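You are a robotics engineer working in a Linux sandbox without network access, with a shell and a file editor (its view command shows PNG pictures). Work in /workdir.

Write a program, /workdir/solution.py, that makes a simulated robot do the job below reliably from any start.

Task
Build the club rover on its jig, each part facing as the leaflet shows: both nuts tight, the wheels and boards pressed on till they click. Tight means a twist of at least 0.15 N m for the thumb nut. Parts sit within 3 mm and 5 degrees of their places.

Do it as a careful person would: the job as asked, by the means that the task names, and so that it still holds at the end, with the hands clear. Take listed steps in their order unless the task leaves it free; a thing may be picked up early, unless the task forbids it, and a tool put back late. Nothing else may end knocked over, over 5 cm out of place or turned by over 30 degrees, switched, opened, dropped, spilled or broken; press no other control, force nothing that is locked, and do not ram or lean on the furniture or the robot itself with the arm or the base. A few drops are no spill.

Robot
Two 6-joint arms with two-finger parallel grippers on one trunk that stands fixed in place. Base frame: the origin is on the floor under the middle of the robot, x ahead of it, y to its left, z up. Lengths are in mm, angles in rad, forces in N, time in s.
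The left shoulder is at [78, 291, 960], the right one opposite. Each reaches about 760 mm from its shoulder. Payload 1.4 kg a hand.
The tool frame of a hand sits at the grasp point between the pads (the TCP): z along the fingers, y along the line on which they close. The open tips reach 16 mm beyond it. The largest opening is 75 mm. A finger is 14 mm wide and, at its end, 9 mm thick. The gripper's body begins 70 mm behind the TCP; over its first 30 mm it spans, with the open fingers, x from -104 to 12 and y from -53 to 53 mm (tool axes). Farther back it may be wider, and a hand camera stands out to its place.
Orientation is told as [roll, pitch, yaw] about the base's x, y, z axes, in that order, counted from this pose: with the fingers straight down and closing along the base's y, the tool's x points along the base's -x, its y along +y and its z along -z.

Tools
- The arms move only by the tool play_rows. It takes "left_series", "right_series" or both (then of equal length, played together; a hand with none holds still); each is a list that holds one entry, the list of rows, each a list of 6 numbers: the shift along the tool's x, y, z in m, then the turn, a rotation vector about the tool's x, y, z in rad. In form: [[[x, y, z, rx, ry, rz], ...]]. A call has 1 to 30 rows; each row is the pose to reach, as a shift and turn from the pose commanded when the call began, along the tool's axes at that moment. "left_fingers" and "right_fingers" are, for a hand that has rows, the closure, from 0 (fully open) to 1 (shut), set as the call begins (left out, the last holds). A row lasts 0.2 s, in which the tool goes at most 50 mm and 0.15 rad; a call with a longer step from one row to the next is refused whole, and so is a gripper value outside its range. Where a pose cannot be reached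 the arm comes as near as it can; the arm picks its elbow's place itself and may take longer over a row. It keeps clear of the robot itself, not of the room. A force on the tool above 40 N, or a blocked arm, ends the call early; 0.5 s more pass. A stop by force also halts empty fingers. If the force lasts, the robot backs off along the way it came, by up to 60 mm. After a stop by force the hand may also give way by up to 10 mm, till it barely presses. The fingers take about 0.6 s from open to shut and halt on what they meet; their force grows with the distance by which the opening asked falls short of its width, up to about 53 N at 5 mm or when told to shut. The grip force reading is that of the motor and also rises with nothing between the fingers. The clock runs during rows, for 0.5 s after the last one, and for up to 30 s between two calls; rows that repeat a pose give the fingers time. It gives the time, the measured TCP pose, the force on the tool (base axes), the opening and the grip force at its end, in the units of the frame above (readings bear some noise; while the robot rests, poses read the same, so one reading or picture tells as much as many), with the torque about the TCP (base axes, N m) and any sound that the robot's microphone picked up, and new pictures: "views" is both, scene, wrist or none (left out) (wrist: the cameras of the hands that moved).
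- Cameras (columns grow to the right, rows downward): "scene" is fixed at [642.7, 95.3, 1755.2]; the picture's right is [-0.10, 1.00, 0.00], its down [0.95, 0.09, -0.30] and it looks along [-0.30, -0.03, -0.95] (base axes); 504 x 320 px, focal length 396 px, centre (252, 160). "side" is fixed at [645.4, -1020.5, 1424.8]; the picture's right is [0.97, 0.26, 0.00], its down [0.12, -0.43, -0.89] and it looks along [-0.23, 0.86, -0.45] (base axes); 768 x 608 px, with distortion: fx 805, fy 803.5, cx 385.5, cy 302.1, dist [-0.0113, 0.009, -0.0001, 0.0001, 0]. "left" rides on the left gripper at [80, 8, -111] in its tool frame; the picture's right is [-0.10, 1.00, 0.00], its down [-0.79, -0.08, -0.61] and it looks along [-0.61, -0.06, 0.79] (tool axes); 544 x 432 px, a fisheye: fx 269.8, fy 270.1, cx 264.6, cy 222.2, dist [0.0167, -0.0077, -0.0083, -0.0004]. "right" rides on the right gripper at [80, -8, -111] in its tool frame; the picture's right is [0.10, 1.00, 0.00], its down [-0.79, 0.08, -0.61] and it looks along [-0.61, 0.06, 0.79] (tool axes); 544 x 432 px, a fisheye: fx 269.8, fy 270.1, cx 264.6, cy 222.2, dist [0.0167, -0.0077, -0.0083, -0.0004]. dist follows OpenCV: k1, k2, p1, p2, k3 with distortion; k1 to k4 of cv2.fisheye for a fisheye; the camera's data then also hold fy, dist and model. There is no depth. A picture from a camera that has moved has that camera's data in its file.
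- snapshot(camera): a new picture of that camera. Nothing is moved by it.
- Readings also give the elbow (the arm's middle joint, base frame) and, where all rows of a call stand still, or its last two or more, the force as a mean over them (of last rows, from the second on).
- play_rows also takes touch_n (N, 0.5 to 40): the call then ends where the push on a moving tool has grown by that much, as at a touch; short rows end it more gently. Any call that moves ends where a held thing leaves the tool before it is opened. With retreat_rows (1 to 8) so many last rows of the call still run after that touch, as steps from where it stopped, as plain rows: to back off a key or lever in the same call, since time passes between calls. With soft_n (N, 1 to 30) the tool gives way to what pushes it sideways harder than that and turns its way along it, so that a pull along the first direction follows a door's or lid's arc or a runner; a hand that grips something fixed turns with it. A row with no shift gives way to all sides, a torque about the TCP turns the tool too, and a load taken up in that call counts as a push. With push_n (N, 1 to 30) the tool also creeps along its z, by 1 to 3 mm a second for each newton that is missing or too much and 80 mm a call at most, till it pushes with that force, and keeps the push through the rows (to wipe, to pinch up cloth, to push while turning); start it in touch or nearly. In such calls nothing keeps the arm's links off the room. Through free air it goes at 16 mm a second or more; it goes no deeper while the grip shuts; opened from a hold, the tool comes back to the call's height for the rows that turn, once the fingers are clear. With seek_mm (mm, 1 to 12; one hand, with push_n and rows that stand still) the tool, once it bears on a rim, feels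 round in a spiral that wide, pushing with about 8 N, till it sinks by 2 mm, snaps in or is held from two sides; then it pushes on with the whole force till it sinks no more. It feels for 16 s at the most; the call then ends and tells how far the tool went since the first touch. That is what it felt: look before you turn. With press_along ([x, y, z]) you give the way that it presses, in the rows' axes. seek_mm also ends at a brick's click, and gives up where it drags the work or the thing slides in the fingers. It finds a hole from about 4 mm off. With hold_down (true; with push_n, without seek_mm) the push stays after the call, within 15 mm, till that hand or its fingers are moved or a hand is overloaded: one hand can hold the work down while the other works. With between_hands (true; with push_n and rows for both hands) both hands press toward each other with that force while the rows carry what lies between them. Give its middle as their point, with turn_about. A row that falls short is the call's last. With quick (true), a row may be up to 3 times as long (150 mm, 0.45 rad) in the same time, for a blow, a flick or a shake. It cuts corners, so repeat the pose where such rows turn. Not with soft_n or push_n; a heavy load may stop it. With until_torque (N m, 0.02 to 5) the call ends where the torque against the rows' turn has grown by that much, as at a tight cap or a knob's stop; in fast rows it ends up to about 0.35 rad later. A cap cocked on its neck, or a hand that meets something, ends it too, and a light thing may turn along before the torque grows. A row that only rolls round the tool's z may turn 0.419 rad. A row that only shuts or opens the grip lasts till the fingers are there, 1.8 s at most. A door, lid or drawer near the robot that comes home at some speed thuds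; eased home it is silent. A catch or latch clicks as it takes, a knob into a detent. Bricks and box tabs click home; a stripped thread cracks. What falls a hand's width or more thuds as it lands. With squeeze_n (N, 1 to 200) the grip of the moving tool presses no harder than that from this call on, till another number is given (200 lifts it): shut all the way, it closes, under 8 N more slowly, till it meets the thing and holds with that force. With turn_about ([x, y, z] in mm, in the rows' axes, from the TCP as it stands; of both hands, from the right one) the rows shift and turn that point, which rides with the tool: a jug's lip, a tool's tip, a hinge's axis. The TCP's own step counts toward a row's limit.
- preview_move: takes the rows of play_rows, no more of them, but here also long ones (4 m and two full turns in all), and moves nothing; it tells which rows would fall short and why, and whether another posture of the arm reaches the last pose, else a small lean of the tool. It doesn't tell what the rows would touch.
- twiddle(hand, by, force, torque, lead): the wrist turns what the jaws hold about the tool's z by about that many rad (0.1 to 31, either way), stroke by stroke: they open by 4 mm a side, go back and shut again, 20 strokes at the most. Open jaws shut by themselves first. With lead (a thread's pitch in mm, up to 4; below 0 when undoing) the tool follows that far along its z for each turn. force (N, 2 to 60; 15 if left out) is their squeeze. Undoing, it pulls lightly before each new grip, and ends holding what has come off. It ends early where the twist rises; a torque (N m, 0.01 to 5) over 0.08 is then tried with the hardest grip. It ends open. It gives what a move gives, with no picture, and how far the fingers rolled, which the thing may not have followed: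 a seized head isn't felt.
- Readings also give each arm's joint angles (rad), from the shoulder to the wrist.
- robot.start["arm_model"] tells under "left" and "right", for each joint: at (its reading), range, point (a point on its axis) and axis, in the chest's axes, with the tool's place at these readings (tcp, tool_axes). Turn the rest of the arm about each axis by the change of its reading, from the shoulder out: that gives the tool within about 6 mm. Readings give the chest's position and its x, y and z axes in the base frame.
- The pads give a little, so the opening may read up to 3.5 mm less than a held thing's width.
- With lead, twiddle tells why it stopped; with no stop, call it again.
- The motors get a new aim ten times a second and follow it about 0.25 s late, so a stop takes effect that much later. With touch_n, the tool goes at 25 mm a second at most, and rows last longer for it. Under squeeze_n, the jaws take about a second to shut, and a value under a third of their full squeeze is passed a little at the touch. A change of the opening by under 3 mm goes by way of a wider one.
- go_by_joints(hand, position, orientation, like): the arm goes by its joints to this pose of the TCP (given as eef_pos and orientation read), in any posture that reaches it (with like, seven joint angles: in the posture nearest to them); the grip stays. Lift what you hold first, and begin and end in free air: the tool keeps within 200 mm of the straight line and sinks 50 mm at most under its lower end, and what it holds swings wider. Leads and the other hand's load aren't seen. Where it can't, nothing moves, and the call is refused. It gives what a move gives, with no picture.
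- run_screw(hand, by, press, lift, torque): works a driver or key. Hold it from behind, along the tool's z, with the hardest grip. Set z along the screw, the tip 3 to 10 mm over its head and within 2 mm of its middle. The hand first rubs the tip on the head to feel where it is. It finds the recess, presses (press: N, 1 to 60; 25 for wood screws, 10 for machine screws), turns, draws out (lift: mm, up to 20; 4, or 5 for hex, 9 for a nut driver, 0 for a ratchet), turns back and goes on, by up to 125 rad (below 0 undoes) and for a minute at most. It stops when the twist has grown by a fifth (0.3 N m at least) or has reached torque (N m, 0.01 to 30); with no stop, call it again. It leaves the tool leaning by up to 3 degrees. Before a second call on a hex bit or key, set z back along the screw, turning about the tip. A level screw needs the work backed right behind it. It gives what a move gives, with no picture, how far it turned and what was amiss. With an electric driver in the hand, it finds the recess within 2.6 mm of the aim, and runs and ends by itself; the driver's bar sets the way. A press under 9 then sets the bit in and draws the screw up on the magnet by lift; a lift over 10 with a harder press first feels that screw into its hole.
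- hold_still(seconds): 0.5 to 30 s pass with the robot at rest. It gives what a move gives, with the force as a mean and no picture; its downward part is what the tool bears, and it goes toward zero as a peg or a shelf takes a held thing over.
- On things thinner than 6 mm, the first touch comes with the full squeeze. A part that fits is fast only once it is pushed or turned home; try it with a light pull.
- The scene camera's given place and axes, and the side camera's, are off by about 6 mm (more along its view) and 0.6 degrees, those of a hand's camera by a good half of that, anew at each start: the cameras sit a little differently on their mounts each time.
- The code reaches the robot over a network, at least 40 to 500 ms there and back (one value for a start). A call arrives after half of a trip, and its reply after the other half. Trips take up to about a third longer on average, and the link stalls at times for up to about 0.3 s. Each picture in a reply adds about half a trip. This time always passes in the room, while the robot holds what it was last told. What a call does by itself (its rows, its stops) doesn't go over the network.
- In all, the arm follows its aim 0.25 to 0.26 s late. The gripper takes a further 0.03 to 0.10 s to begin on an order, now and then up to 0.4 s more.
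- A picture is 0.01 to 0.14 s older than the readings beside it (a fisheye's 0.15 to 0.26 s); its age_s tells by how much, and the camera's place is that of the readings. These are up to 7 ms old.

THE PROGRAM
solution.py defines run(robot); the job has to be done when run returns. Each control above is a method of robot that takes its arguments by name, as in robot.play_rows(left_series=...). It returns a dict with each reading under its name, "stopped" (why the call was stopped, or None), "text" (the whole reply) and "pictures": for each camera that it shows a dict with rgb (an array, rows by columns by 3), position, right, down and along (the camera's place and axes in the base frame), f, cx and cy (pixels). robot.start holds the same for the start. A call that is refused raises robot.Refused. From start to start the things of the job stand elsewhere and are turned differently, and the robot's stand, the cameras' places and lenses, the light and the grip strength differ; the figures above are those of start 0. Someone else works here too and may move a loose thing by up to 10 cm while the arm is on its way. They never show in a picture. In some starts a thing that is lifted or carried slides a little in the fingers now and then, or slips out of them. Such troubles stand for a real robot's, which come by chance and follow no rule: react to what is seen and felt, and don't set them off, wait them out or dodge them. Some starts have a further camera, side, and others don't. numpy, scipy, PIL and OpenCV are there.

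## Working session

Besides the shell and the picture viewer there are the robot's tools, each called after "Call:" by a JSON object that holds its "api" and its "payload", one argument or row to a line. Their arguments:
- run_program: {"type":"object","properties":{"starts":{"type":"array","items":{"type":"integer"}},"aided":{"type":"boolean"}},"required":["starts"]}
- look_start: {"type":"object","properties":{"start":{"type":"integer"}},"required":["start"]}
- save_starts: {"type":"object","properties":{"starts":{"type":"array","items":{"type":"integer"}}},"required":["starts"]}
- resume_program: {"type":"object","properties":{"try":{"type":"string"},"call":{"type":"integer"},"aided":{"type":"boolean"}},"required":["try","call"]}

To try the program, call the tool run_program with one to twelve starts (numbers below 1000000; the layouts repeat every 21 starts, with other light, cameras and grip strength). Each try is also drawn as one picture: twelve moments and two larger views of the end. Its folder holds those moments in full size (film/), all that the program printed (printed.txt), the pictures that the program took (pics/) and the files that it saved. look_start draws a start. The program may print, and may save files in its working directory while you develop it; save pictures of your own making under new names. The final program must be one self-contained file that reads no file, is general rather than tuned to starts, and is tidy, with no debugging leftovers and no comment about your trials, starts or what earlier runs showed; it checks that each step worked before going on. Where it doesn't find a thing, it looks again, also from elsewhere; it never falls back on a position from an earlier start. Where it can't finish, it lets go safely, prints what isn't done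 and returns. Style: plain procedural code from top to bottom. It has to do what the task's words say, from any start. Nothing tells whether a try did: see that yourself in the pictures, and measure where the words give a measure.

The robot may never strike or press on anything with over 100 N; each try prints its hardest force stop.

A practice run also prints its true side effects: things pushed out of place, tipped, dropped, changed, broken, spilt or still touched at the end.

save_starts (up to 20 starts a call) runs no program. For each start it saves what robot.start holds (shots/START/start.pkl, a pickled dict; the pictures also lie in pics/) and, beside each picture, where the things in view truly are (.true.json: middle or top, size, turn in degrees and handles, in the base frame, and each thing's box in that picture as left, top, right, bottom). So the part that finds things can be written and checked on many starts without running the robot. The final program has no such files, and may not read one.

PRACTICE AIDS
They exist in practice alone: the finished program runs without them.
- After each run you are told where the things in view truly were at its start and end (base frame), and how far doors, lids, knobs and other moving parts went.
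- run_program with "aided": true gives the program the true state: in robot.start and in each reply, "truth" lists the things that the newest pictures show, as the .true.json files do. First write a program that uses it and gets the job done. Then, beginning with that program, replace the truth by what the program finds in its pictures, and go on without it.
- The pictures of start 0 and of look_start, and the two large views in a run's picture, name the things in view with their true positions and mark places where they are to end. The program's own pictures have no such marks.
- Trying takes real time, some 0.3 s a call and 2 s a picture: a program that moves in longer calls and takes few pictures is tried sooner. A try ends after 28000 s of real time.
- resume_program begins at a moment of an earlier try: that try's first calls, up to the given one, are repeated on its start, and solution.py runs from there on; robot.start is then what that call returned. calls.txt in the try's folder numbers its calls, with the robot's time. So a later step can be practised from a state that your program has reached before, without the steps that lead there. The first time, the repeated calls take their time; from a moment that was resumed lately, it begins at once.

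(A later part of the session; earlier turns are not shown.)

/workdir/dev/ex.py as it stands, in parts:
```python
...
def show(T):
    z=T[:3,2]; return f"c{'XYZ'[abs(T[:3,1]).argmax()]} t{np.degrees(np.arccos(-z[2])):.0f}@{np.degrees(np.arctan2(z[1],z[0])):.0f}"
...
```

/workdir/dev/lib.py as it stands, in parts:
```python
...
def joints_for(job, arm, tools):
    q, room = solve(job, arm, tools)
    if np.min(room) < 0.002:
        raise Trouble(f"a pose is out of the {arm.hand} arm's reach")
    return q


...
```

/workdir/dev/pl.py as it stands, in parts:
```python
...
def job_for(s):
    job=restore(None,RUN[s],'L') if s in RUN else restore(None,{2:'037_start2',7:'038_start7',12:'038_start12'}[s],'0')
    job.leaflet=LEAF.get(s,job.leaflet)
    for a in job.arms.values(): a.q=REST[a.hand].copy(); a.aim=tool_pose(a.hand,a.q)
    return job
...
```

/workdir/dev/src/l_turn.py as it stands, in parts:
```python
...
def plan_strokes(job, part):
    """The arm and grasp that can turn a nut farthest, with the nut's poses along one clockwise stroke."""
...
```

```bash
cd /workdir; cat dev/ex.py dev/full.py dev/mksol.py dev/sm.py dev/lg.sh; ls runs | tail -12; python3 dev/sm.py 047 | cut -c1-900
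```

```text
# experiment helpers: truth-aided starts and logging
from dv import *
import lib, time
class Spy:
    def __init__(s,r): s.r=r; s.start=r.start; s.Refused=r.Refused; s.last=r.start; s.n=0; s.loud=True
    def __getattr__(s,name):
        def f(**k):
            rep=getattr(s.r,name)(**k); s.n+=1
            if name!='snapshot':
                s.last=rep
                extra=[l for l in rep['text'].split('\n') if l and not l.startswith(('left_','right_','chest','time','stops so far','left joints','right joints','truth'))]
                if extra and s.loud: print(' >>',s.n,[e[:150] for e in extra],end=' ')
            return rep
        return f
VIEWS=[]
_hv=lib.hand_view
def hv(job,arm,p):
    v=_hv(job,arm,p); v.tool=actual(job,arm); v.gap=arm.gap; v.q=arm.q; v.call=job.robot.n; v.ogap=job.arms[OTHER[arm.hand]].gap; v.chassis=job.chassis; v.parts=[(p.name,p.pose) for p in job.parts]; VIEWS.append(v); return v
lib.hand_view=hv
def slim(v):
    return Record(**{**vars(v),'image':None,'rgb':cv2.imencode('.jpg',v.rgb,[cv2.IMWRITE_JPEG_QUALITY,97,cv2.IMWRITE_JPEG_SAMPLING_FACTOR,cv2.IMWRITE_JPEG_SAMPLING_FACTOR_444])[1],'near':[],'nearp':[T for _,T in v.near],'ogap':getattr(v,'ogap',75)})
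def fat(v):
    if v.rgb.ndim<3:
        v.rgb=cv2.imdecode(v.rgb,1); P=v.nearp
        v.near=list(zip([gripper(v.gap),gripper(v.ogap),ROBOT_PLATE],P[::2] if len(P) in(2,5) else P))
    set_gain(v,v.gain); return v
def save():
    pickle.dump([slim(v) for v in VIEWS],open('views.pkl','wb'))
def loadviews(run):
    return [fat(v) for v in pickle.load(open(f'/workdir/runs/{run}/views.pkl','rb'))]
NAMES={'battery holder':'battery holder','motor':'gear motor','clamp':'motor clamp','thumb nut':'thumb nut','wheel':'drive wheel','controller':'controller board','line sensor':'line sensor','sonar':'sonar module'}
def rel(T,H):
    d=to_step(inverse(shift(H[:3,3]))@T@inverse(pose_of(H[:3,:3],(0,0,0)))); return np.r_[d[:3],np.degrees(d[3:])].round(1)
def wrench(job,arm):
    r=job.robot.last; R=job.jig[:3,:3].T; return np.r_[R@np.array(r.get(arm.hand+'_mean force',r[arm.hand+'_wrist_force'])),R@np.array(r[arm.hand+'_wrist_torque'])]
def ckpt(job,name):
    d=dict(leaflet=job.leaflet,jig=job.jig,chassis=job.chassis,setting=job.setting,n=job.robot.n,parts=[{k:[slim(x) for x in v] if k=='views' else v for k,v in vars(p).items() if k in('pose','done','tries','fast','spot','views','plain','origin')} for p in job.parts],
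      arms={h:{**vars(a),'held':None if a.held is None else [p is a.held for p in job.parts].index(True)} for h,a in job.arms.items()})
    pickle.dump(d,open(f'ck_{name}.pkl','wb')); print('CKPT',name,job.robot.n,'t',job.robot.last['time_s'])
def restore(robot,run,name):
    d=pickle.load(open(f'/workdir/runs/{run}/ck_{name}.pkl','rb')); job=Record(robot=Spy(robot) if robot else None,heard=[],jig=d['jig'],chassis=d.get('chassis',EYE),setting=d.get('setting',SETTING),parts=new_parts(),arms={},leaflet=d.get('leaflet',[shift(x,184,0) for x in (-40,40)]))
    if robot: job.robot.n=d['n']
    for p,e in zip(job.parts,d['parts']): vars(p).update(e); p.views=[fat(v) for v in p.views]
    for h,a in d['arms'].items():
        job.arms[h]=Record(**{'lead':np.zeros(6),**a})
        if a['held'] is not None: job.arms[h].held=job.parts[a['held']]
    return job
def layout(robot):
    T=robot.start['truth']; T=T['things'] if isinstance(T,dict) else T
    c=np.array([t['centre'] for t in T if t['name']=='battery holder'][0])
    return int(np.argmin([norm(c-[t['centre'] for t in things(s) if t['name']=='battery holder'][0]) for s in range(21)]))
def show(T):
    z=T[:3,2]; return f"c{'XYZ'[abs(T[:3,1]).argmax()]} t{np.degrees(np.arccos(-z[2])):.0f}@{np.degrees(np.arctan2(z[1],z[0])):.0f}"
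lib.rel,lib.show,lib.wrench=rel,show,wrench
def trial(robot,which,first=None,early=True):
    import traceback
    job=first or start_job(Spy(robot))
    try:
        if first is None: look_round(job); ckpt(job,'0'); early and fetch_early(job); ckpt(job,'E')
        for k in which:
            try: build_in(job,job.parts[k])
            except Trouble as e: print('GAVE UP',e); recover(job)
            ckpt(job,str(k+1))
        for arm in job.arms.values():
            with suppress(Trouble): park(job,arm)
    except Exception: traceback.print_exc(file=sys.stdout)
    save(); print('DONE',[(p.name[:8],p.done) for k,p in enumerate(job.parts) if k in which],'t',job.robot.last['time_s'])
    return job
TRACE=[]
_play=lib.play
def play_(job,arm,path,gap=None,**o):
    import inspect
    try: return _play(job,arm,path,gap,**o)
    finally:
        TRACE.append(Record(n=job.robot.n,t=job.robot.last['time_s'],hand=arm.hand,who='<'.join(f.function for f in inspect.stack(0)[1:4]),actual=actual(job,arm),cmd=commanded(job,arm),
            free=true_tool(job,arm,aimed(arm)-arm.lead),gap=arm.gap,w=wrench(job,arm),rows=len(path),q=arm.q,aim=aimed(arm)))
lib.play=play=play_
_save=save
def save():
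    _save(); pickle.dump(TRACE,open('trace.pkl','wb'))
AWK={0:[9,10],1:[9],2:[5],3:[10],5:[5,9],6:[4],8:[10],9:[9,10],10:[8],13:[8,10],14:[8],15:[5,7],16:[0],17:[4],18:[8],20:[8,10]}
def fetchx(robot,which,first=None,rounds=4,early=True):
    import traceback
    job=first or start_job(Spy(robot))
    try:
        if first is None: look_round(job); ckpt(job,'0'); early and fetch_early(job); ckpt(job,'E')
        for k in which:
            part=job.parts[k]
            for n in range(rounds+1):
                try:
                    locate(job,part); print('AT',part.name,part.pose[:3,3].round(),part.pose[2,:3].round(2),'yaw',np.degrees(np.arctan2(part.pose[1,0],part.pose[0,0])).round())
                    ckpt(job,f'{k}_{n}')
                    m=plan_move(job,part)
                    if m is not None and m.final and m.true is None: print('READY',round(m.cost,1)); break
                    if n<rounds: move_part(job,part)
                except Trouble as e:
                    print(e,'; again'); part.tries+=1; recover(job); lose_sight_of(part)
    except Exception: traceback.print_exc(file=sys.stdout)
    save(); print('DONE t',job.robot.last['time_s'])
    return job
import sys; sys.path.insert(0,'/workdir/dev')
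from ex import *
import contextlib
def run(robot):
    with open('log.txt','w') as f, contextlib.redirect_stdout(f): job=trial(robot,range(11))
    print([p.name for p in job.parts if not p.done])
import glob,re
s=''.join(open(f).read() for f in sorted(glob.glob('/workdir/dev/src/*.py')))
open('/workdir/solution.py','w').write(''.join(l for l in s.splitlines(True) if not l.rstrip().endswith('#dbg')))
import sys,glob,re
for r in sorted(glob.glob(f'/workdir/runs/{sys.argv[1]}*')):
    print('==',r.split('/')[-1]); out=[]; cur=''
    for l in open(r+'/log.txt'):
        l=l.rstrip()
        notes=[m for m in re.findall(r">> \d+ \[.*?\]",l) if ('heard: snap' not in m or 'pop' in m) and 'torque grew' not in m]
        if l.startswith('##'):
            if 'over to' in l: cur+=' OVER'+l[10:]
            else: out.append(cur); cur=re.sub(r'\.\d$','',l[3:]).replace('thumb ','').replace(' holder','')
        elif l.startswith(' closely'): cur+=' c'
        elif l.startswith('  hover'): cur+=' +' if 'True' in l[-8:] else ' -'
        elif l.startswith(' END') or ' END ' in l: cur+=' END'+re.sub(r'\s+',' ',re.search(r'END (\S+ \[.*?\])',l).group(1)).replace('[ ','[')
        elif l.startswith('  push') or l.startswith(' >>') and 'push' in l: cur+=' p'+re.findall(r'push (\S+)',l)[-1]
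        elif l.startswith(' [') and 'TIGHT' in l: cur+=' '+''.join('S' if 'STOP' in s else '.' for s in re.findall(r'\[\d+ .*?\]',l))+l[l.index('TIGHT')+5:].split(' t ')[0]
        g=re.search(r'grip (\S+) \d+ \[(.*?)\]',l)
        if g:
            v=[abs(float(x)) for x in g.group(2).split()]
            if max(v[:3])>4.5 or max(v[3:])>7 or float(g.group(1))<.33: cur+=f' slid({g.group(1)},{max(v[:3])},{max(v[3:])})'
        for n in notes: cur+=' '+n[:110]
        m=re.search(r'((the|a|no) [a-z][^\]]*; trying again)|GAVE UP.*|Traceback.*|^\w*Error.*',l)
        if m: cur+=' !!'+m.group(0)[:140]
        if l.startswith('DONE'): cur+='\nDONE '+''.join('1' if 'True' in x else '0' for x in l.split('),'))+l[l.rindex(' t '):]
    print('\n'.join(out+[cur]))
for r in /workdir/runs/$1*; do echo == $(basename $r); cut -c1-${2:-230} $r/log.txt | grep -v -E '^CKPT|^ find' ; done
042_start227
042_start230
043_start216
044_start216
045_start231
045_start234
046_start237
046_start246
047_start257
047_start261
047_start265
047_start272
== 047_start257

battery left 32.0 cY t15@139 cX t15@90 6.3 t 68 c
battery right 57.5 cY t10@0 cY t10@180 1.8 t 138 + p2.0 END0.62 [0.2 0.4 1.3] c
left motor right 18.8 cX t15@90 cX t15@91 2.3 t 201 + p2.0 END0.53 [-0.6 1. 2.3]
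right motor right 18.8 cX t15@91 cX t15@91 2.1 t 254 + p2.0 END0.58 [-0.7 0.7 3.7]
clamp right 22 cY t40@-179 cY t40@180 1.9 t 294 + p2.0 END0.66 [-0.7 0.8 0.9] c
left nut right 22.7 cY t25@150 cX t25@105 1.7 t 366 + p2.0 END0.68 [4.5 0.6 1.6]
tighten right cY t35@180 138 t 418 .SS....S..S..S.SS..SS 4.6 END0.64 [-0.6 0.9 1.8] c
right nut left 22.7 cX t40@75 LIFT 1.3 t 675 c
right nut right 22.7 cX t3@-51 cX t45@90 1.3 t 735 + p2.0 END0.61 [4.1 0.4 4.1]
tighten right cY t30@-180 144 t 781 ......S.........SS 6.1 END0.56 [-0.4 0.3 3.8]
left wheel left 56 cY t51@12 cY t52@12 2.9 t 997 + p3.5 END0.66 [-0.4 0.1 1.5]
right wheel right 56 cY t13@89 cY t15@90 1.7 t 1041 + p3.5 END0.79 [0.1 0.4 1.9]
controller right 43.9 cX t10@132 cX t10@90 1.2 t 1080 + p2.0 END0.63 [0.5 0.2 0.7]
line sensor right 42.0 cY t55@23 LOOSE 4.5 5.4 t 1132 !!the line sensor is not between the fingers; trying again c
line sensor right 32.0 cY t53@21 LOOSE 0.1 10.8 t 1170 !!the line sensor is not between the fingers; trying again c
line sensor right 20.0 cY t33@73 LOOSE -1.6 14.1 t 1207 !!the line sensor is not between the fingers; trying again c
line sensor right 30.0 cY t53@24 LOOSE -0.1 11.2 t 1243 !!the line sensor is not between the fingers; trying again c
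line sensor right 22.0 cY t52@21 LOOSE -1.5 13.2 t 1278 !!the line sensor is not between the fingers; trying again c
line sensor right 34.0 cY t41@40 LOOSE 0.4 11.1 t 1314 slid(0.46,3.3,11.5) c
line sensor left 28.7 cY t5@-31 cY t5@150 6.2 t 1377 c
line sensor left 28.7 cY t40@-30 cY t50@0 1.8 t 1427 - + p2.0 END0.6 [0.5 0.5 0.5]
sonar right 21.0 cX t10@68 cY t35@-159 11.0 t 1495 OVER 13.4 cZ t76@80 cY t35@0 !!the left arm finds no clear way; trying again c
sonar right 21.0 cX t45@119 cY t53@-170 6.6 t 1560 OVER 13.4 cZ t70@15 cY t50@0 + p8.5 + p8.5 END0.41 [2.8 0.3 2.1]
sonar right 45.1 cX t1@103 cX t0@-133 0.5 t 1677 p10.5 END0.44 [-2.2 1.4 1.4]
DONE 11111111111 t 1712.7
== 047_start261

sonar right 46.0 cX t53@122 LOOSE 4.5 4.6 t 68
battery left 32.0 cX t25@98 cX t25@90 3.0 t 136 + p2.0 END0.62 [0.3 0.9 0.6]
left motor left 18.8 cX t15@90 cX t15@90 2.2 t 185 + p2.0 END0.62 [-0.9 0.2 3.1]
right motor left 18.8 cX t30@90 cX t30@90 2.4 t 228 + p2.0 END0.56 [-0.5 0. 1.1]
clamp left 22 cY t25@0 cY t25@8 2.4 t 280 + p2.0 END0.65 [-0.6 0.9 1. ] c
left nut left 22.7 cX t25@101 cX t25@75 1.5 t 338 + p2.0 END0.71 [4.5 0.3 1.9]
tighten left cX t50@132 138 t 378 ................SS 6.2 END0.56 [-0.1 0.5 1.5] c
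right nut left 22.7 cX t30@95 cX t30@75 1.8 t 603 + p2.0 END0.72 [4.4 0.6 1.7]
tighten left cX t55@126 132 t 648 .................SS 6.2 END0.52 [-0.4 0.5 2.9]
left wheel left 56 cY t10@87 cY t15@90 1.3 t 861 + p3.5 END0.77 [0.2 0.5 1.3]
right wheel right 56 cY t51@170 cY t52@167 2.9 t 908 + p3.5 END0.66 [0.6 0.5 1.3]
controller right 43.9 cY t35@14 cX t35@90 2.0 t 955 + END0.61 [0.5 0.1 1. ] c
line sensor left 32.0 cY t10@-111 LOOSE 4.5 6.2 t 1027 !!the line sensor is not between the fingers; trying again c
line sensor left 36.0 cY t8@113 LOOSE 4.5 6.0 t 1066 c
line sensor left 28.7 cY t10@-0 cY t10@0 1.1 t 1115 + p2.0 END0.66 [1. 0.6 0.6] c
sonar right 21.0 cY t20@-150 cX t81@98 6.6 t 1173 OVER 13.4 cY t45@1 cY t5@0 + p10.5 END0.39 [-0.2 0.4 1.5]
DONE 11111111111 t 1279.2
== 047_start265

controller right 52.0 cX t45@100 LIFT 2.2 t 61
sonar left 26.0 cY t49@36 LOOSE 4.5 5.1 t 121 c
battery left 57.5 cY t21@150 cY t20@0 2.7 t 186 + p2.0 END0.6 [0. 0.4 1.4]
left motor left 18.8 cX t15@90 cX t15@90 2.2 t 228 - + p2.0 END0.58 [-0.9 0.9 2.8]
right motor left 18.8 cX t30@90 cX t30@90 2.4 t 286 + p2.0 END0.53 [-0.9 0.1 0.6] c
clamp left 22 cY t25@-177 cY t25@9 2.4 t 339 + p2.0 END0.58 [-0.7 0.4 1.9] c
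left nut left 22.7 cY t25@152 cX t25@75 1.6 t 388 - - - + p2.0 END0.59 [4.4 0.3 1.1]
tighten left cX t35@132 132 t 479 .................SS 6.2 END0.6 [-0.2 0.7 0.9] c
right nut left 22.7 cX t30@124 cX t30@60 1.7 t 691 + p2.0 END0.7 [4.2 0.3 0.7]
tighten left cX t45@126 126 t 738 ..................SS 6.1 END0.49 [-0.5 0.5 1.6]
left wheel left 56 cY t15@71 cY t16@72 1.9 t 931 + p2.0 END0.75 [0.2 0.8 1.3]
right wheel right 56 cY t13@137 cY t32@109 2.2 t 966 + p2.0 END0.78 [0.5 1.2 1. ] c
controller left 52.0 cX t15@90 cY t15@1 1.8 t 1022 + END0.6 [0.5 0.3 0.3]
line sensor right 28.7 cX t10@117 cY t10@-150 5.5 t 1059 c
line sensor right 28.7 cY t15@30 cY t15@180 1.3 t 1100 - - - - + p10.0 - - + END0.61 [0.5 0.3 0.3] c
sonar right 21.0 cY t25@30 cZ t49@-169 6.7 t 1276 OVER 13.4 cZ t49@52 cY t0@23 + p13.0 END0.39 [1.6 0.2 2.2]
sonar left 45.1 cX t12@84 cX t10@90 0.3 t 1372 p4.0 END0.5 [0. 0.3 1.2]
DONE 11111111111 t 1402.2
== 047_start272
 c
sonar left 21.0 cY t20@34 LIFT 0.6 t 99
battery left 32.0 cX t10@-102 cX t10@90 1.8 t 158 + p2.0 END0.55 [-0.3 0.6 0.4]
left motor left 18.8 cX t15@90 cX t15@90 1.8 t 206 + p2.0 END0.55 [-1.6 0.8 4.1]
right motor right 18.8 cX t40@90 cX t40@90 2.5 t 254 - >> 112 ['stopped in row 17 (right hand): the force on the tool passed its limit at 40 N (the readings are from !!the right arm was stopped: stopped in row 17 (right hand): the force on the tool passed its limit at 40 N (the readings are from after the s c
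right motor right 18.8 cX t45@91 cX t45@91 2.8 t 327 + p2.0 END0.55 [-0.8 0.4 1.4]
clamp left 22 cY t20@-1 cY t20@0 2.3 t 374 - - + p2.0 END0.66 [-0.8 0.8 1. ] c
left nut left 22.7 cX t0@-132 cY t0@-161 1.2 t 484 + p2.0 END0.71 [4.4 0.4 1. ]
tighten left cX t25@108 144 t 532 ...............SS 6.4 END0.66 [-1. 0.6 1.4]
right nut left 22.7 cY t25@-18 cY t25@30 1.6 t 735 + p2.0 END0.66 [4.4 0.3 0.6]
tighten left cX t40@85 132 t 774 .................SS 6.1 END0.53 [-0.4 0.3 2.1]
left wheel left 56 cY t19@8 cY t25@-35 1.5 t 983 - - - - - - - - !!the left wheel does not go in; trying again c
left wheel left 56 cY t30@-21 cY t33@-25 1.3 t 1188 - - + p2.0 END0.61 [0.3 1.2 0.3]
right wheel right 16 cX t56@90 LIFT 3.2 t 1269 c
right wheel right 56 cY t9@60 cY t45@90 2.8 t 1313 + p3.5 END0.75 [0.2 0.6 2.5] c c
controller right 46.0 cY t56@45 LOOSE 2.5 7.2 t 1415 c
controller left 43.9 cY t15@0 cX t15@92 1.5 t 1465 - - - + END0.62 [0.6 0.4 0.9]
line sensor right 28.7 cX t60@108 cX t60@120 8.0 t 1573 c
line sensor left 28.7 cX t5@-61 cY t5@2 1.2 t 1620 - + END0.54 [0.4 0.2 1.3] c
sonar left 45.1 cX t0@162 cX t0@-60 11.7 t 1695 c
sonar right 21.0 cY t5@31 cY t51@161 8.0 t 1751 OVER 13.4 cX t47@31 cY t55@1 + p7.6 END0.41 [2.9 0.7 1.5]
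sonar left 45.1 cX t1@18 cX t0@135 0.5 t 1849 p10.5 END0.55 [-1. 0.3 1.9]
DONE 11111111111 t 1884.3
```

```bash
cd /workdir; for r in runs/047_* runs/046_* runs/045_*; do echo == $r; grep -A1 "## tighten" $r/log.txt | sed -E "s/>> [0-9]+ \[[^]]*\]//g" | cut -c1-1100; done; cat dev/src/c_parts.py | sed -n 120,190p
```

```text
== runs/047_start257
## tighten right cY t35@180 138 t 418.3
 [132 0.06 g21.4 z-0.2]   [15 0.01 g21.7 z-6.7 STOP]   [0 0.02 g21.3 z-11.0 STOP] [132 0.11 g21.0 z0.0] [132 0.08 g21.6 z-1.6] [132 0.10 g21.1 z-2.7] [132 0.12 g21.5 z0.7]   [15 -0.05 g21.3 z-9.2 STOP] [132 0.12 g21.1 z-1.5] [132 0.05 g21.5 z-1.2]   [7 -0.05 g21.1 z-3.2 STOP] [132 0.11 g21.1 z-0.2] [132 0.12 g21.6 z6.7]   [7 -0.10 g21.6 z-4.4 STOP] [132 0.22 g21.1 z-0.8]   [7 0.01 g21.5 z-6.1 STOP]   [7 0.03 g21.6 z-3.8 STOP] [132 0.10 g21.5 z-1.8] [132 0.07 g21.3 z-0.6]   [15 0.01 g21.7 z-5.5 STOP]   [0 -0.04 g21.4 z-5.0 STOP] TIGHT 4.6 t 660.4
--
## tighten right cY t30@-180 144 t 781.8
 [138 0.11 g21.0 z-1.1] [138 0.06 g21.4 z0.8] [138 0.07 g21.5 z-1.0] [138 0.10 g21.1 z2.1] [138 0.11 g21.5 z3.8] [138 0.12 g21.3 z0.2]   [23 0.06 g21.5 z-2.9 STOP] [138 0.05 g21.5 z2.8] [138 0.12 g21.5 z-0.8] [138 0.09 g21.5 z-2.2] [138 0.09 g21.1 z-2.0] [138 0.08 g21.4 z-1.7] [138 0.09 g21.3 z2.2] [138 0.12 g21.2 z4.2] [138 0.09 g21.7 z2.6] [138 0.12 g20.9 z3.0]   [92 -0.04 g21.5 z2.3 STOP]   [8 -0.09 g21.4 z-0.3 STOP] TIGHT 6.1 t 991.4
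== runs/047_start261
## tighten left cX t50@132 138 t 378.6
 [132 0.05 g21.3 z-0.6] [132 0.09 g21.4 z-2.7] [132 -0.00 g21.5 z-1.6] [132 0.04 g21.1 z-0.5] [132 0.07 g21.5 z-0.8] [132 0.04 g21.3 z-0.1] [132 0.09 g21.3 z-1.5] [132 0.07 g21.7 z-2.4] [132 0.04 g21.0 z-0.3] [132 0.14 g21.7 z-0.5] [132 0.08 g21.4 z-0.1] [132 0.01 g21.3 z-0.6] [132 0.06 g21.6 z0.3] [132 0.03 g21.3 z0.4] [132 0.05 g21.3 z-0.3] [132 0.08 g21.7 z-0.5]   [81 -0.09 g21.3 z-0.3 STOP]   [22 -0.06 g21.0 z-1.0 STOP] TIGHT 6.2 t 592.9
--
## tighten left cX t55@126 132 t 648.5
 [126 0.07 g21.1 z-1.2] [126 0.06 g21.4 z-2.0] [126 0.02 g21.6 z0.4] [126 0.05 g21.7 z0.7] [126 0.08 g21.4 z-1.3] [126 0.10 g21.3 z-1.6] [126 0.11 g21.1 z-1.8] [126 0.06 g21.6 z-0.6] [126 0.10 g21.6 z0.2] [126 -0.03 g21.5 z1.0] [126 0.09 g21.3 z-1.8] [126 0.09 g21.0 z0.2] [126 0.06 g21.4 z-0.6] [126 0.08 g21.6 z-1.4] [126 0.14 g21.4 z-0.3] [126 0.03 g21.4 z-1.8] [126 0.08 g21.2 z-0.5]   [74 -0.04 g21.3 z-2.5 STOP]   [7 -0.13 g20.9 z0.2 STOP] TIGHT 6.2 t 861.8
== runs/047_start265
## tighten left cX t35@132 132 t 479.4
 [126 0.11 g20.9 z-1.4] [126 0.08 g21.3 z-2.1] [126 0.06 g21.3 z-2.2] [126 0.09 g21.4 z-0.7] [126 0.02 g21.6 z1.4] [126 0.07 g21.5 z-1.4] [126 0.10 g20.8 z-0.6] [126 0.05 g21.3 z1.9] [126 0.08 g21.2 z-0.0] [126 0.09 g21.4 z-0.2] [126 0.04 g21.8 z0.9] [126 0.05 g21.6 z0.0] [126 0.08 g21.3 z0.2] [126 0.06 g20.8 z0.5] [126 -0.01 g21.1 z-1.8] [126 0.09 g21.6 z-2.6] [126 0.07 g21.2 z-0.9]   [67 -0.06 g21.7 z-0.0 STOP]   [7 -0.02 g21.1 z0.4 STOP] TIGHT 6.2 t 672.0
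--
## tighten left cX t45@126 126 t 738.1
 [120 0.08 g21.3 z1.3] [120 0.12 g21.6 z-1.9] [120 0.12 g21.3 z-4.5] [120 0.13 g21.0 z-0.0] [120 0.07 g21.2 z-1.7] [120 -0.04 g21.3 z-0.6] [120 0.12 g21.1 z2.1] [120 0.09 g21.2 z-1.5] [120 0.06 g21.2 z0.3] [120 0.05 g21.3 z1.3] [120 -0.03 g21.2 z0.7] [120 0.07 g21.0 z-0.6] [120 0.10 g21.2 z-0.5] [120 0.07 g21.1 z-1.3] [120 0.03 g21.2 z-1.4] [120 0.14 g21.1 z0.6] [120 0.11 g20.8 z-2.8] [120 0.07 g21.1 z-0.1]   [15 0.04 g21.2 z-0.5 STOP]   [15 -0.12 g21.2 z0.3 STOP] TIGHT 6.1 t 931.6
== runs/047_start272
## tighten left cX t25@108 144 t 532.5
 [138 0.08 g21.3 z-3.1] [138 0.13 g21.4 z-1.4] [138 0.06 g20.9 z1.4] [138 0.07 g21.1 z0.7] [138 0.14 g21.6 z0.2] [138 0.02 g21.2 z-0.3] [138 0.07 g21.5 z-1.3] [138 0.07 g21.3 z0.5] [138 0.09 g21.7 z-0.2] [138 0.13 g21.2 z-0.2] [138 0.11 g21.0 z-0.8] [138 0.07 g21.5 z-1.3] [138 0.06 g21.0 z-0.8] [138 0.08 g21.4 z0.8] [138 0.12 g21.4 z-0.7]   [115 -0.09 g21.2 z0.4 STOP]   [115 -0.05 g21.3 z-2.0 STOP] TIGHT 6.4 t 729.1
--
## tighten left cX t40@85 132 t 774.4
 [126 0.08 g21.9 z0.7] [126 0.12 g21.7 z-1.7] [126 0.09 g21.1 z-0.4] [126 0.08 g21.2 z1.4] [126 0.07 g21.4 z0.1] [126 0.11 g21.9 z1.4] [126 0.10 g21.8 z0.3] [126 0.06 g21.1 z-0.8] [126 0.12 g21.1 z-1.1] [126 0.09 g21.1 z-0.2] [126 0.13 g21.3 z0.4] [126 0.09 g21.6 z0.6] [126 0.00 g21.5 z0.5] [126 0.05 g21.4 z-1.2] [126 0.06 g20.9 z-1.4] [126 0.13 g21.5 z-0.2] [126 -0.00 g22.0 z-1.2]   [59 -0.03 g21.9 z-1.0 STOP]   [7 0.16 g21.5 z1.3 STOP] TIGHT 6.1 t 977.1
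== runs/046_start237
## tighten right cY t20@-157 144 t 675.9
 [138 0.15 g21.3 z-1.8] [138 0.02 g21.8 z-1.5] [138 0.11 g21.2 z-0.9] [138 0.06 g21.7 z0.4] [138 0.09 g21.4 z0.2] [138 0.09 g21.7 z-1.5] [138 0.06 g21.7 z-0.9] [138 0.08 g21.0 z-0.1] [138 0.06 g21.8 z-1.3] [138 -0.03 g21.0 z-0.8] [138 0.10 g21.8 z-1.0] [138 0.05 g21.7 z-0.4] [138 0.11 g21.3 z0.1] [138 -0.04 g21.6 z0.5] [138 0.06 g21.1 z0.5]   [115 -0.05 g21.6 z0.5 STOP]   [15 -0.05 g21.1 z1.2 STOP] TIGHT 6.1 t 868.1
== runs/046_start246
## tighten left cX t30@96 138 t 552.2
 [132 0.10 g21.2 z-0.4] [132 0.13 g21.4 z-4.7] [132 0.09 g21.0 z-2.8] [132 0.14 g21.3 z-2.1] [132 0.10 g21.6 z-2.2] [132 0.10 g21.0 z-3.3] [132 0.04 g21.9 z-1.2] [132 0.10 g21.0 z-4.8] [132 0.04 g21.2 z-0.4] [132 0.00 g21.6 z-1.8] [132 0.13 g21.3 z-5.8] [132 0.03 g22.0 z-4.6] [132 0.03 g21.1 z-4.5] [132 0.09 g21.0 z-2.4] [132 0.02 g21.6 z-3.1] [132 0.03 g21.4 z-1.7]   [88 -0.09 g21.1 z-1.6 STOP]   [7 -0.14 g21.1 z-2.3 STOP] TIGHT 6.1 t 792.9
--
## tighten left cX t45@85 126 t 919.3
 [120 0.08 g21.2 z-19.6] [120 0.08 g21.3 z-18.2] [120 0.07 g21.4 z-12.5] [120 -0.01 g21.6 z-15.4] [120 0.05 g21.2 z-14.9] [120 0.04 g21.1 z-17.0]the nut is not between the fingers; trying again
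--
## tighten left cX t45@85 126 t 1028.3
 [120 0.08 g21.3 z0.3] [120 0.01 g21.1 z-8.4] [120 0.05 g21.4 z-19.8] [120 0.04 g21.3 z-14.1] [120 0.03 g21.4 z-17.1] [120 0.04 g21.4 z-12.6] [120 -0.02 g21.5 z-17.7] [120 0.09 g21.0 z-4.8] [120 0.02 g21.3 z-13.8] [120 0.05 g21.3 z-10.8] [120 0.08 g21.4 z-18.9] [120 0.11 g21.2 z-15.7] [120 -0.03 g21.1 z-13.4] [120 0.13 g21.4 z-17.1] [120 0.08 g21.2 z-11.2] [120 0.15 g21.4 z-19.6] [120 0.13 g21.4 z-0.3]   [23 -0.05 g21.0 z1.8 STOP]the nut is not between the fingers; trying again
--
## tighten left cX t40@79 114 t 1273.3
   [15 -0.03 g20.9 z1.7 STOP]   [15 -0.02 g21.0 z4.5 STOP] TIGHT 0.1 t 1301.3
== runs/045_start231
## tighten left cX t0@73 144 t 295.5
 [138 0.13 g21.6 z0.4] [138 0.15 g21.1 z-3.4] [138 0.10 g21.6 z-0.4] [138 0.06 g21.4 z-0.8] [138 0.09 g21.6 z-0.5] [138 -0.02 g21.5 z0.2] [138 0.16 g21.4 z-0.3] [138 0.13 g21.4 z0.0] [138 0.09 g21.4 z0.7] [138 0.10 g21.4 z-1.2] [138 -0.01 g21.2 z-0.0] [138 0.09 g21.7 z-0.2] [138 0.16 g21.2 z-0.2] [138 0.13 g21.4 z-0.1] [138 0.13 g21.7 z0.7]   [138 -0.04 g21.2 z-0.3 STOP]   [15 -0.08 g21.1 z0.4 STOP] TIGHT 6.2 t 474.7
--
## tighten left cX t10@113 144 t 554.7
 [138 0.10 g21.1 z0.7] [138 0.10 g21.9 z-4.1] [138 0.07 g21.2 z0.6] [138 0.09 g21.3 z-1.0] [138 0.08 g21.7 z0.5] [138 0.10 g21.0 z0.4] [138 0.17 g21.7 z0.1] [138 0.11 g21.0 z-0.7] [138 0.02 g21.5 z-0.6] [138 0.10 g21.1 z0.2] [138 0.11 g21.6 z0.0] [138 0.14 g21.5 z-1.2] [138 0.11 g21.2 z-0.5] [138 0.11 g21.6 z0.3] [138 0.11 g21.1 z-1.5]   [130 -0.12 g21.6 z-0.2 STOP]   [8 -0.11 g21.3 z-1.4 STOP] TIGHT 6.1 t 736.4
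== runs/045_start234
## tighten right cX t35@-132 138 t 455.3
 [132 0.14 g21.0 z0.6] [132 0.08 g21.6 z1.6] [132 0.08 g21.2 z-1.4] [132 0.12 g21.6 z0.4] [132 0.14 g21.4 z-1.0] [132 0.10 g21.2 z-0.0] [132 0.11 g21.7 z-0.6] [132 0.14 g21.1 z-1.8] [132 0.08 g21.3 z-1.6] [132 0.10 g21.3 z0.1] [132 0.10 g21.3 z-1.3] [132 0.09 g21.8 z-2.4] [132 0.12 g21.1 z0.1] [132 0.10 g21.5 z-0.8] [132 0.14 g21.3 z-0.2] [132 0.10 g21.4 z0.3]   [66 -0.07 g21.5 z0.1 STOP]   [7 -0.13 g21.3 z-0.7 STOP] TIGHT 6.1 t 649.8
--
## tighten right cY t15@-150 144 t 707.0
 [138 0.08 g21.1 z0.3] [138 0.02 g21.6 z-0.9] [138 0.05 g21.5 z0.1] [138 0.09 g21.6 z-1.2] [138 0.06 g21.5 z-0.7] [138 0.12 g21.1 z-0.8] [138 0.09 g21.5 z0.2] [138 0.08 g21.1 z-0.2] [138 0.10 g21.6 z-2.1] [138 0.08 g21.4 z-0.3] [138 0.13 g20.9 z0.8] [138 0.08 g21.5 z-0.8] [138 0.04 g20.9 z0.3] [138 0.16 g21.4 z-1.0] [138 0.04 g21.4 z-1.3]   [123 -0.09 g21.3 z0.5 STOP]   [8 -0.16 g21.1 z-0.7 STOP] TIGHT 6.1 t 881.2


def resting_poses(shape, turns):
    """The ways in which a part can lie on a level floor through the origin, each with the angle that tips it over."""
    volumes = np.array([ConvexHull(solid.corners).volume for solid in shape.solids])
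    weight_at = volumes @ shape.middles / volumes.sum()
    rests = []
    for plane in np.unique(ConvexHull(shape.corners).equations.round(5), axis=0):
        axes = Rotation.align_vectors([(0, 0, -1)], [plane[:3]])[0].as_matrix()
        height = -(plane[:3] @ weight_at + plane[3])
        pose = pose_of(axes, (0, 0, height)) @ shift(-weight_at)
        corners = carry(pose, shape.corners)
        margin = -ConvexHull(corners[corners[:, 2] < 0.1, :2], qhull_options="QJ").equations[:, 2].max()
        rests.append(Record(pose=pose, tipping=np.degrees(np.arctan2(margin, height))))
    kept = []
    for rest in sorted(rests, key=lambda rest: -rest.tipping):
        if rest.tipping > 1 and all(((other.pose @ turns)[:, 2, :3] @ rest.pose[2, :3]).max() < 0.985 for other in kept):
            kept.append(rest)
    return kept


def new_kind(name, solids, telling, pinches, turns=(EYE,), round_about=None):
    """`turns` leave the part as it is; a round part may turn freely about one axis."""
    shape = model(solids, 1.5)
    if round_about is not None:
        turns = turn(round_about, np.radians(np.arange(0, 360, 15)))
    return Record(name=name, shape=shape, turns=np.array(turns), round_about=round_about, pinches=pinches, grasps=None,
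                  telling=telling.split(), looks=None,
                  rests=resting_poses(shape, np.array(turns)),
                  middle=(shape.corners.min(0) + shape.corners.max(0)) / 2, radius=np.ptp(shape.corners, axis=0).max() / 2)


SHAFT_Y = 20.3
HALF_TURNS = [turn(axis, np.pi) for axis in range(3)]
BATTERY = new_kind("battery holder", battery_solids(), "cell copper",
                   [(0, 32, 0, [(0, y, z) for y in (0, -12, -20, -26) for z in (1, 3)]), (1, 57.5, 0, [(0, 0, 1)])], (EYE, HALF_TURNS[2]))
MOTOR = new_kind("motor", motor_solids(), "yellow",
                 [(0, 18.8, 0, [(0, y, z) for y in (0, -13, -20, -25, -29) for z in (1.5, -2)]), (2, 22.2, 0, [(0, 4, 0)])])
CLAMP = new_kind("clamp", clamp_solids(), "red", [(1, 22, 0, [(x, 0, 0) for x in (0, 12, -12, 44, -44)])], [EYE] + HALF_TURNS)
NUT = new_kind("thumb nut", nut_solids(), "brass", [(1, 22.7, 0, [(0, 0, 3), (0, 0, 5)])], round_about=2)
WHEEL = new_kind("wheel", wheel_solids(), "black orange", [(1, 56, 0, [(0, 0, 0), (3, 0, 0)]), (0, 16, 2.5, [(0, 0, 24)])], round_about=0)
CONTROLLER = new_kind("controller", controller_solids(), "green",
                      [(0, 43.9, 0, [(0, y, -1) for y in (0, -8, 8, -17, 17)]), (1, 52, 0, [(x, 0, -1) for x in (0, 8, -8, 15, -15)])])
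LINE_SENSOR = new_kind("line sensor", line_sensor_solids(), "maroon",
                       [(1, 28.7, 0, [(x, 0, -2) for x in (0, 14, -14, 28, -28)]),
                        (2, 27.5, 0.5, [(x, -8.5, -10.85) for x in (7, -7, 21, -21, 34, -34)])])
SONAR = new_kind("sonar", sonar_solids(), "teal",
                 [(0, 45.1, 0, [(0, -1, 2), (0, -1, 6)]), (1, 13.4, 0, [(x, -5.8, z) for x in (15, -15) for z in (2, 5)]),
                  (2, 21, 0, [(x, -1, 0) for x in (17, -17, 20, -20)]), (2, 15.8, 0.3, [(x, y, 0) for x in (14, -14) for y in (-9, -11)])])


def new_parts():
    """The parts in the leaflet's order, each with its place, the way that it goes in and how far."""
    def part(kind, home, stroke, drop, sink=2.6, forces=(2,), way=(0, 0, -1), side=0, plug=(0, 0, 0), foot=None):
        return Record(kind=kind, name={-1: "left ", 0: "", 1: "right "}[side] + kind.name, home=home, stroke=stroke, drop=drop,
                      sink=sink, forces=forces, way=np.array(way, float), side=side, plug=np.array(plug, float), foot=foot,
                      clicks=len(forces) > 1, pose=None, spot=None, views=[], plain=False,
                      done=False, fast=False, tries=0)
    axle, board = DECK + 11.2, SOCKET_TOP + 8.6
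    parts = [part(BATTERY, shift(*BATTERY_BAY, DECK + 10), 5.5, 2, foot=(16, 29, 10))]
    parts += [part(MOTOR, shift(side * MOTOR_BAY[0], MOTOR_BAY[1], axle) @ turn(1, np.pi * (side < 0)), 5.5, 2, side=side,
                   foot=(9.4, 32.3, 11.2)) for side in SIDES]
    parts += [part(CLAMP, shift(0, STUD[1], DECK + 26.4), 18, 7)]
    parts += [part(NUT, shift(side * STUD[0], STUD[1], DECK + 37.4), 10, 4, side=side) for side in SIDES]
    parts += [part(WHEEL, shift(side * 70.0, MOTOR_BAY[1] + SHAFT_Y, axle) @ turn(2, np.pi * (side < 0)), 7, 0, 4, (2, 3.5, 5, 7),
                   (-side, 0, 0), side)
              for side in SIDES]
    parts += [part(CONTROLLER, shift(0, CONTROLLER_SOCKET[1], board), 6, 2, forces=(2, 4, 7, 10), plug=(0, 0, -14)),
              part(LINE_SENSOR, shift(0, LINE_SOCKET[1] - 10.7, board), 6, 2, forces=(2, 4, 7, 10), plug=(0, 10.7, -14)),
              part(SONAR, shift(*SONAR_SOCKET, SOCKET_TOP + 14.6), 6, 0, -1.5, (4, 7.5, 10.5, 13), plug=(0, 0, -20.8))]
    return parts
```

```bash
cd /workdir; cat dev/pl.py | head -60; cat dev/src/g_clear.py; cat dev/sub.py
```

```text
from ex import *
import glob,time
RUN={int(d.split('start')[1])%21:d.split('/')[-1] for d in sorted(glob.glob('/workdir/runs/039_*')+glob.glob('/workdir/runs/040_*'))}
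LEAF=pickle.load(open('/workdir/dev/leaf.pkl','rb'))
def job_for(s):
    job=restore(None,RUN[s],'L') if s in RUN else restore(None,{2:'037_start2',7:'038_start7',12:'038_start12'}[s],'0')
    job.leaflet=LEAF.get(s,job.leaflet)
    for a in job.arms.values(): a.q=REST[a.hand].copy(); a.aim=tool_pose(a.hand,a.q)
    return job
def desc(m):
    if m is None: return 'NONE'

    if m.true: return f'{m.cost:.1f} LOOSE {m.arm.hand[0].upper()}{m.width:.0f}/{m.true.width:.0f} {show(m.start@m.grasp)} {apart(m.grasp,m.true.grasp)[1]:.0f}deg'
    o=f"{getattr(m,'cost',0):.1f} {m.arm.hand[0].upper()}{m.width:.0f} {show(m.start@m.grasp)}"
    if not hasattr(m,'goal'): return o+' LIFT'
    return o+f'>{show(m.goal@m.grasp)}'+(' OVER '+desc(m.taker) if getattr(m,'taker',None) else '' if m.final else ' LAY')
if __name__=='__main__':
  ks=eval(sys.argv[1])
  for s in eval(sys.argv[2]):
    job=job_for(s)
    for k,p in enumerate(job.parts):
        if k in ks and p.pose is not None:
            t=time.time(); m=plan_move(job,p) or plan_fetch(job,p)
            if m is None or m.cost>5 or len(ks)<4: print(s,k,p.name,desc(m),f'{time.time()-t:.0f}s',flush=True)
        p.pose=p.home


# ---------------------------------------------------------------- keeping clear

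STANDOFF = 35.0
MAP_CORNER, MAP_SIZE = np.array([-700, -620]), (1400, 1100)
ROBOT_PLATE = model([box("grey", (-200, 180), 930, (800, 858))] + [
    rod("grey", 2, ARM_FOOT[hand][:2], (858, 130), (1010, 130), sides=8) for hand in HANDS], 50)
STUD_ROOM = model([rod("steel", 2, (side * STUD[0], STUD[1]), (DECK, 13), (STUD_TOP + 1, 13), sides=8) for side in SIDES], 50)
LEAFLET = model([box("paper", 432, (7 * n - 3, 200), (TABLE, TABLE + 12 * n + 12)) for n in range(23)], 50)
WRIST_MOTOR = rod("grey", 0, (0, 74), (-100, 64), (-70, 64), (-40, 64), sides=8)
CLUTTER = model([box("black", (400, 640), (75, 500), (TABLE, 800)), box("black", (-520, -385), (85, 300), (TABLE, 753))], 50)


def height_map(job, without=()):
    """Heights of all that stands on the bench, a cell a millimetre: with a small margin and with a wider one."""
    things = [(job.setting, EYE), (STUD_ROOM, job.chassis), (CLUTTER, EYE), (ROBOT_PLATE, inverse(job.jig))]
    things += [(LEAFLET, pose) for pose in job.leaflet]
    things += [(part.kind.shape, part.pose) for part in job.parts if part.pose is not None and not any(part is p for p in without)]
    tops = [carry(pose, solid.corners) for shape, pose in things for solid in shape.solids]
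    heights = np.full(MAP_SIZE[::-1], TABLE, np.float32)
    for corners in sorted(tops, key=lambda corners: corners[:, 2].max()):
        outline_ = cv2.convexHull(np.round(corners[:, :2] - MAP_CORNER).astype(np.int32))
        cv2.fillConvexPoly(heights, outline_, float(max(TABLE, corners[:, 2].max())))
    return [cv2.dilate(heights, np.ones((size, size))) for size in (1, 7, 25)]


def clearance(heights, poses, points):
    """Least height above the map of points that ride on each pose."""
    places = carry(poses.astype(np.float32), points.astype(np.float32))
    cells = np.clip((places[..., :2] - MAP_CORNER + 0.5).astype(np.int32), 0, np.array(MAP_SIZE) - 1)
    return (places[..., 2] - heights[cells[..., 1], cells[..., 0]]).min(-1)


def wrist_room(job, arm, q, heights):
    """Least height above the map of the wrist's motor, which stands out behind the hand."""
    wrists = stand_pose(job, arm, arm.errors) @ link_poses(arm.hand, q + joint_errors(q, arm.errors))[2]
    return clearance(heights, wrists, WRIST_MOTOR.corners)


def opening_for(width):
    return min(75.0, width + 14)


def reach_cost(job, arm, tools, maps):
    q, room = solve(job, arm, tools)
    room[room > 0] *= wrist_room(job, arm, q[room > 0], maps[1]) > 10
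    return np.where(room > 0.035, 0.06 / np.maximum(room, 0.01), np.inf)


def grasp_table(job, arm, grasps, poses, maps, slack, lift):
    """The cost of each grasp on a part at each of these poses (infinite: it can't be had), and the tool's poses.

    The fingers need `slack` of room on each side, and the hand must also reach the pose shifted by `lift`.
    """
    tools = poses[:, None] @ grasps.poses
    cost = np.where(tools[..., 2, 2] < -0.45, grasps.costs + 1 + tools[..., 2, 2], np.inf)
    for change in (lambda t: t, lambda t: shift(lift) @ t, lambda t: t @ shift(0, 0, -STANDOFF)):
        left = np.isfinite(cost)
        cost[left] += reach_cost(job, arm, change(tools[left]), maps) / 3
    for width in np.unique(grasps.widths):
        for points, tight, wide, need in hand_hull(width, slack):
            left = np.isfinite(cost) & (grasps.widths == width)
            if left.any():
                cost[left] += np.where(clearance(maps[tight], tools[left], points) > need, 0, np.inf)
                left &= np.isfinite(cost)
                cost[left] += np.clip(1 - clearance(maps[wide], tools[left], points) / (4 * need), 0, 1) * 0.7
    return cost, tools


@lru_cache(None)
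def hand_hull(width, slack):
    """Points on the gripper's body and on its fingers, each with the maps to check them on and the room they need."""
    gap = min(75, width + 2 * slack)
    return (body_points(gap), 1, 2, 3), (np.r_[pad_points(gap), pad_points(width, False)[:30]], 0, 1, 1)


def grasp_costs(job, arm, grasps, poses, maps, slack=5, lift=(0, 0, 25)):
    """For each grasp its least cost on a part at any of these poses, and the part's pose that gives it."""
    cost = grasp_table(job, arm, grasps, poses, maps, slack, lift)[0]
    return cost.min(0), poses[cost.argmin(0)]
def sub(f,a,b):
    p='/workdir/dev/src/'+f; s=open(p).read(); assert a in s,(f,a); open(p,'w').write(s.replace(a,b))
def cut(f,a,b,new):
    p='/workdir/dev/src/'+f; s=open(p).read(); i=s.index(a); j=s.index(b,i+1) if b else len(s); open(p,'w').write(s[:i]+new+s[j:])
```

```bash
cd /workdir/dev; export OMP_NUM_THREADS=1 OPENBLAS_NUM_THREADS=1; cp src/l_turn.py l_turn_old.bak
cat > t40.py <<'E'
from pl import *
for s in eval(sys.argv[1]):
    job=job_for(s)
    for k,p in enumerate(job.parts):
        if k<6: p.pose=p.home
    for k in (4,5):
        pl=plan_strokes(job,job.parts[k]); q=joints_for(job,pl.arm,pl.poses@pl.grasp)
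        print(s,k,pl.arm.hand,show(pl.poses[0]@pl.grasp),len(q)*6,round(pl.cost,2),'q2',q[[0,-1],2].round(2),'min',q[:,2].min().round(2),'maxstep',np.abs(np.diff(q,axis=0)).max(0).round(2),flush=True)
E
python3 t40.py "range(21)"; grep -n "def solve" -A22 src/*.py
```

```text
0 4 left cX t5@114 144 2.76 q2 [1.47 1.42] min 1.35 maxstep [0.01 0.01 0.01 0.   0.01 0.1 ]
0 5 left cX t5@96 144 2.83 q2 [1.06 1.09] min 0.93 maxstep [0.01 0.01 0.02 0.   0.01 0.1 ]
1 4 left cX t10@108 144 2.91 q2 [1.05 1.06] min 1.05 maxstep [0.   0.   0.   0.02 0.02 0.11]
1 5 left cX t20@120 144 3.04 q2 [1.12 0.89] min 0.89 maxstep [0.   0.03 0.05 0.06 0.04 0.11]
2 4 left cX t50@120 126 3.87 q2 [0.68 0.63] min 0.63 maxstep [0.02 0.12 0.25 0.23 0.1  0.14]
2 5 right cY t50@180 126 3.74 q2 [0.84 1.04] min 0.84 maxstep [0.02 0.09 0.2  0.21 0.1  0.15]
3 4 right cY t40@-138 132 3.56 q2 [0.93 0.82] min 0.82 maxstep [0.02 0.08 0.16 0.16 0.08 0.13]
3 5 right cY t15@-150 144 3.06 q2 [0.99 0.85] min 0.85 maxstep [0.   0.02 0.03 0.04 0.03 0.11]
4 4 right cY t15@-138 144 3.03 q2 [1.01 0.95] min 0.95 maxstep [0.   0.01 0.02 0.04 0.03 0.11]
4 5 right cY t5@-156 144 2.79 q2 [1.22 1.39] min 1.19 maxstep [0.01 0.01 0.02 0.   0.01 0.11]
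5 4 right cY t40@180 138 3.5 q2 [0.74 0.9 ] min 0.74 maxstep [0.02 0.09 0.18 0.17 0.08 0.14]
5 5 right cY t35@174 144 3.32 q2 [0.91 0.86] min 0.86 maxstep [0.01 0.07 0.13 0.14 0.07 0.13]
6 4 right cY t35@-138 132 3.53 q2 [0.87 0.73] min 0.73 maxstep [0.01 0.07 0.15 0.14 0.07 0.13]
6 5 right cY t15@-150 144 3.04 q2 [1.02 0.89] min 0.89 maxstep [0.   0.01 0.03 0.04 0.03 0.11]
7 4 left cX t10@108 144 2.93 q2 [1.03 1.02] min 1.02 maxstep [0.   0.   0.   0.02 0.02 0.11]
7 5 left cX t20@120 144 3.05 q2 [1.1  0.84] min 0.84 maxstep [0.   0.03 0.06 0.07 0.04 0.11]
8 4 left cX t50@120 126 3.89 q2 [0.69 0.62] min 0.62 maxstep [0.02 0.13 0.26 0.24 0.1  0.14]
8 5 right cY t50@174 120 3.87 q2 [0.78 0.92] min 0.78 maxstep [0.02 0.1  0.2  0.21 0.1  0.14]
9 4 left cX t35@126 126 3.62 q2 [0.87 0.67] min 0.67 maxstep [0.01 0.08 0.16 0.15 0.07 0.12]
9 5 left cX t50@126 132 3.77 q2 [0.82 0.66] min 0.66 maxstep [0.02 0.13 0.26 0.25 0.1  0.15]
10 4 right cY t50@174 114 4.03 q2 [0.81 0.79] min 0.79 maxstep [0.02 0.09 0.19 0.19 0.1  0.13]
10 5 right cY t50@180 126 3.76 q2 [0.7  1.04] min 0.7 maxstep [0.02 0.12 0.25 0.24 0.1  0.15]
11 4 left cX t50@120 126 3.85 q2 [0.7  0.65] min 0.65 maxstep [0.02 0.12 0.25 0.23 0.1  0.14]
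11 5 right cY t50@-180 126 3.74 q2 [0.79 1.05] min 0.79 maxstep [0.02 0.1  0.22 0.22 0.1  0.15]
12 4 right cY t50@180 132 3.74 q2 [0.69 0.75] min 0.69 maxstep [0.02 0.12 0.24 0.23 0.1  0.15]
12 5 right cY t35@174 126 3.63 q2 [0.7  0.84] min 0.7 maxstep [0.01 0.08 0.15 0.14 0.07 0.12]
13 4 left cX t40@132 132 3.64 q2 [0.82 0.75] min 0.75 maxstep [0.02 0.08 0.17 0.17 0.08 0.13]
13 5 left cX t50@126 126 3.81 q2 [0.81 0.88] min 0.81 maxstep [0.02 0.1  0.2  0.21 0.1  0.14]
14 4 left cX t50@120 126 3.74 q2 [1.05 0.8 ] min 0.8 maxstep [0.02 0.1  0.21 0.22 0.1  0.15]
14 5 left cX t50@114 120 3.97 q2 [0.8  0.64] min 0.64 maxstep [0.02 0.12 0.25 0.23 0.1  0.14]
15 4 left cX t35@96 144 3.32 q2 [0.85 0.9 ] min 0.85 maxstep [0.01 0.07 0.13 0.14 0.07 0.13]
15 5 left cX t45@84 120 3.85 q2 [0.67 0.91] min 0.67 maxstep [0.02 0.11 0.22 0.2  0.09 0.13]
16 4 right cY t40@174 126 3.69 q2 [0.66 0.83] min 0.66 maxstep [0.02 0.09 0.19 0.17 0.08 0.13]
16 5 right cY t35@174 138 3.55 q2 [0.64 0.76] min 0.64 maxstep [0.01 0.09 0.18 0.16 0.07 0.13]
17 4 right cY t15@-138 144 3.01 q2 [1.06 0.96] min 0.96 maxstep [0.   0.01 0.02 0.04 0.03 0.11]
17 5 right cY t5@-156 144 2.78 q2 [1.26 1.39] min 1.22 maxstep [0.01 0.01 0.02 0.   0.01 0.11]
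18 4 left cX t50@120 126 3.82 q2 [0.7  0.71] min 0.7 maxstep [0.02 0.11 0.23 0.22 0.1  0.14]
18 5 right cY t50@174 120 3.85 q2 [0.89 1.  ] min 0.89 maxstep [0.02 0.09 0.18 0.19 0.1  0.14]
19 4 left cX t5@114 144 2.77 q2 [1.3  1.47] min 1.27 maxstep [0.01 0.01 0.02 0.   0.01 0.11]
19 5 left cX t5@108 144 2.74 q2 [1.19 1.36] min 1.15 maxstep [0.01 0.01 0.02 0.   0.01 0.11]
20 4 left cX t25@108 144 3.1 q2 [0.79 1.12] min 0.79 maxstep [0.01 0.05 0.09 0.09 0.05 0.12]
20 5 left cX t40@84 126 3.61 q2 [0.85 0.89] min 0.85 maxstep [0.02 0.07 0.15 0.15 0.08 0.13]
src/e_calib.py:34:def solve(job, arm, tools):
src/e_calib.py-35-    """The joint readings at which the tool truly is at these poses, and the room left to the limits."""
src/e_calib.py-36-    wanted = inverse(stand_pose(job, arm, arm.errors)) @ tools @ inverse(from_step(arm.errors[LOCAL]))
src/e_calib.py-37-    true_q, room = joint_angles(arm.hand, wanted)
src/e_calib.py-38-    q = true_q - joint_errors(true_q - joint_errors(true_q, arm.errors), arm.errors)
src/e_calib.py-39-    return q, np.minimum(room, joint_angles(arm.hand, tool_pose(arm.hand, q))[1] - (q[..., 2] < 0.3))
src/e_calib.py-40-
src/e_calib.py-41-
src/e_calib.py-42-def mount_pose(arm, errors=None):
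src/e_calib.py-43-    return arm.mount @ from_step((arm.errors if errors is None else errors)[MOUNT])
src/e_calib.py-44-
src/e_calib.py-45-
src/e_calib.py-46-def expected_camera(job, arm):
src/e_calib.py-47-    """The camera's pose by the filter, and how each error would move it."""
src/e_calib.py-48-    def camera(errors):
src/e_calib.py-49-        return true_tool(job, arm, arm.q, errors) @ mount_pose(arm, errors)
src/e_calib.py-50-    sizes = FIRST_DOUBT / 100
src/e_calib.py-51-    pose = camera(arm.errors)
src/e_calib.py-52-    return pose, (to_step(inverse(pose) @ np.array([camera(arm.errors + step) for step in np.diag(sizes)])) / sizes[:, None]).T
src/e_calib.py-53-
src/e_calib.py-54-
src/e_calib.py-55-def learn(arm, slopes, surprise, noise):
src/e_calib.py-56-    gain = arm.doubt @ slopes.T @ np.linalg.inv(slopes @ arm.doubt @ slopes.T + noise)
```

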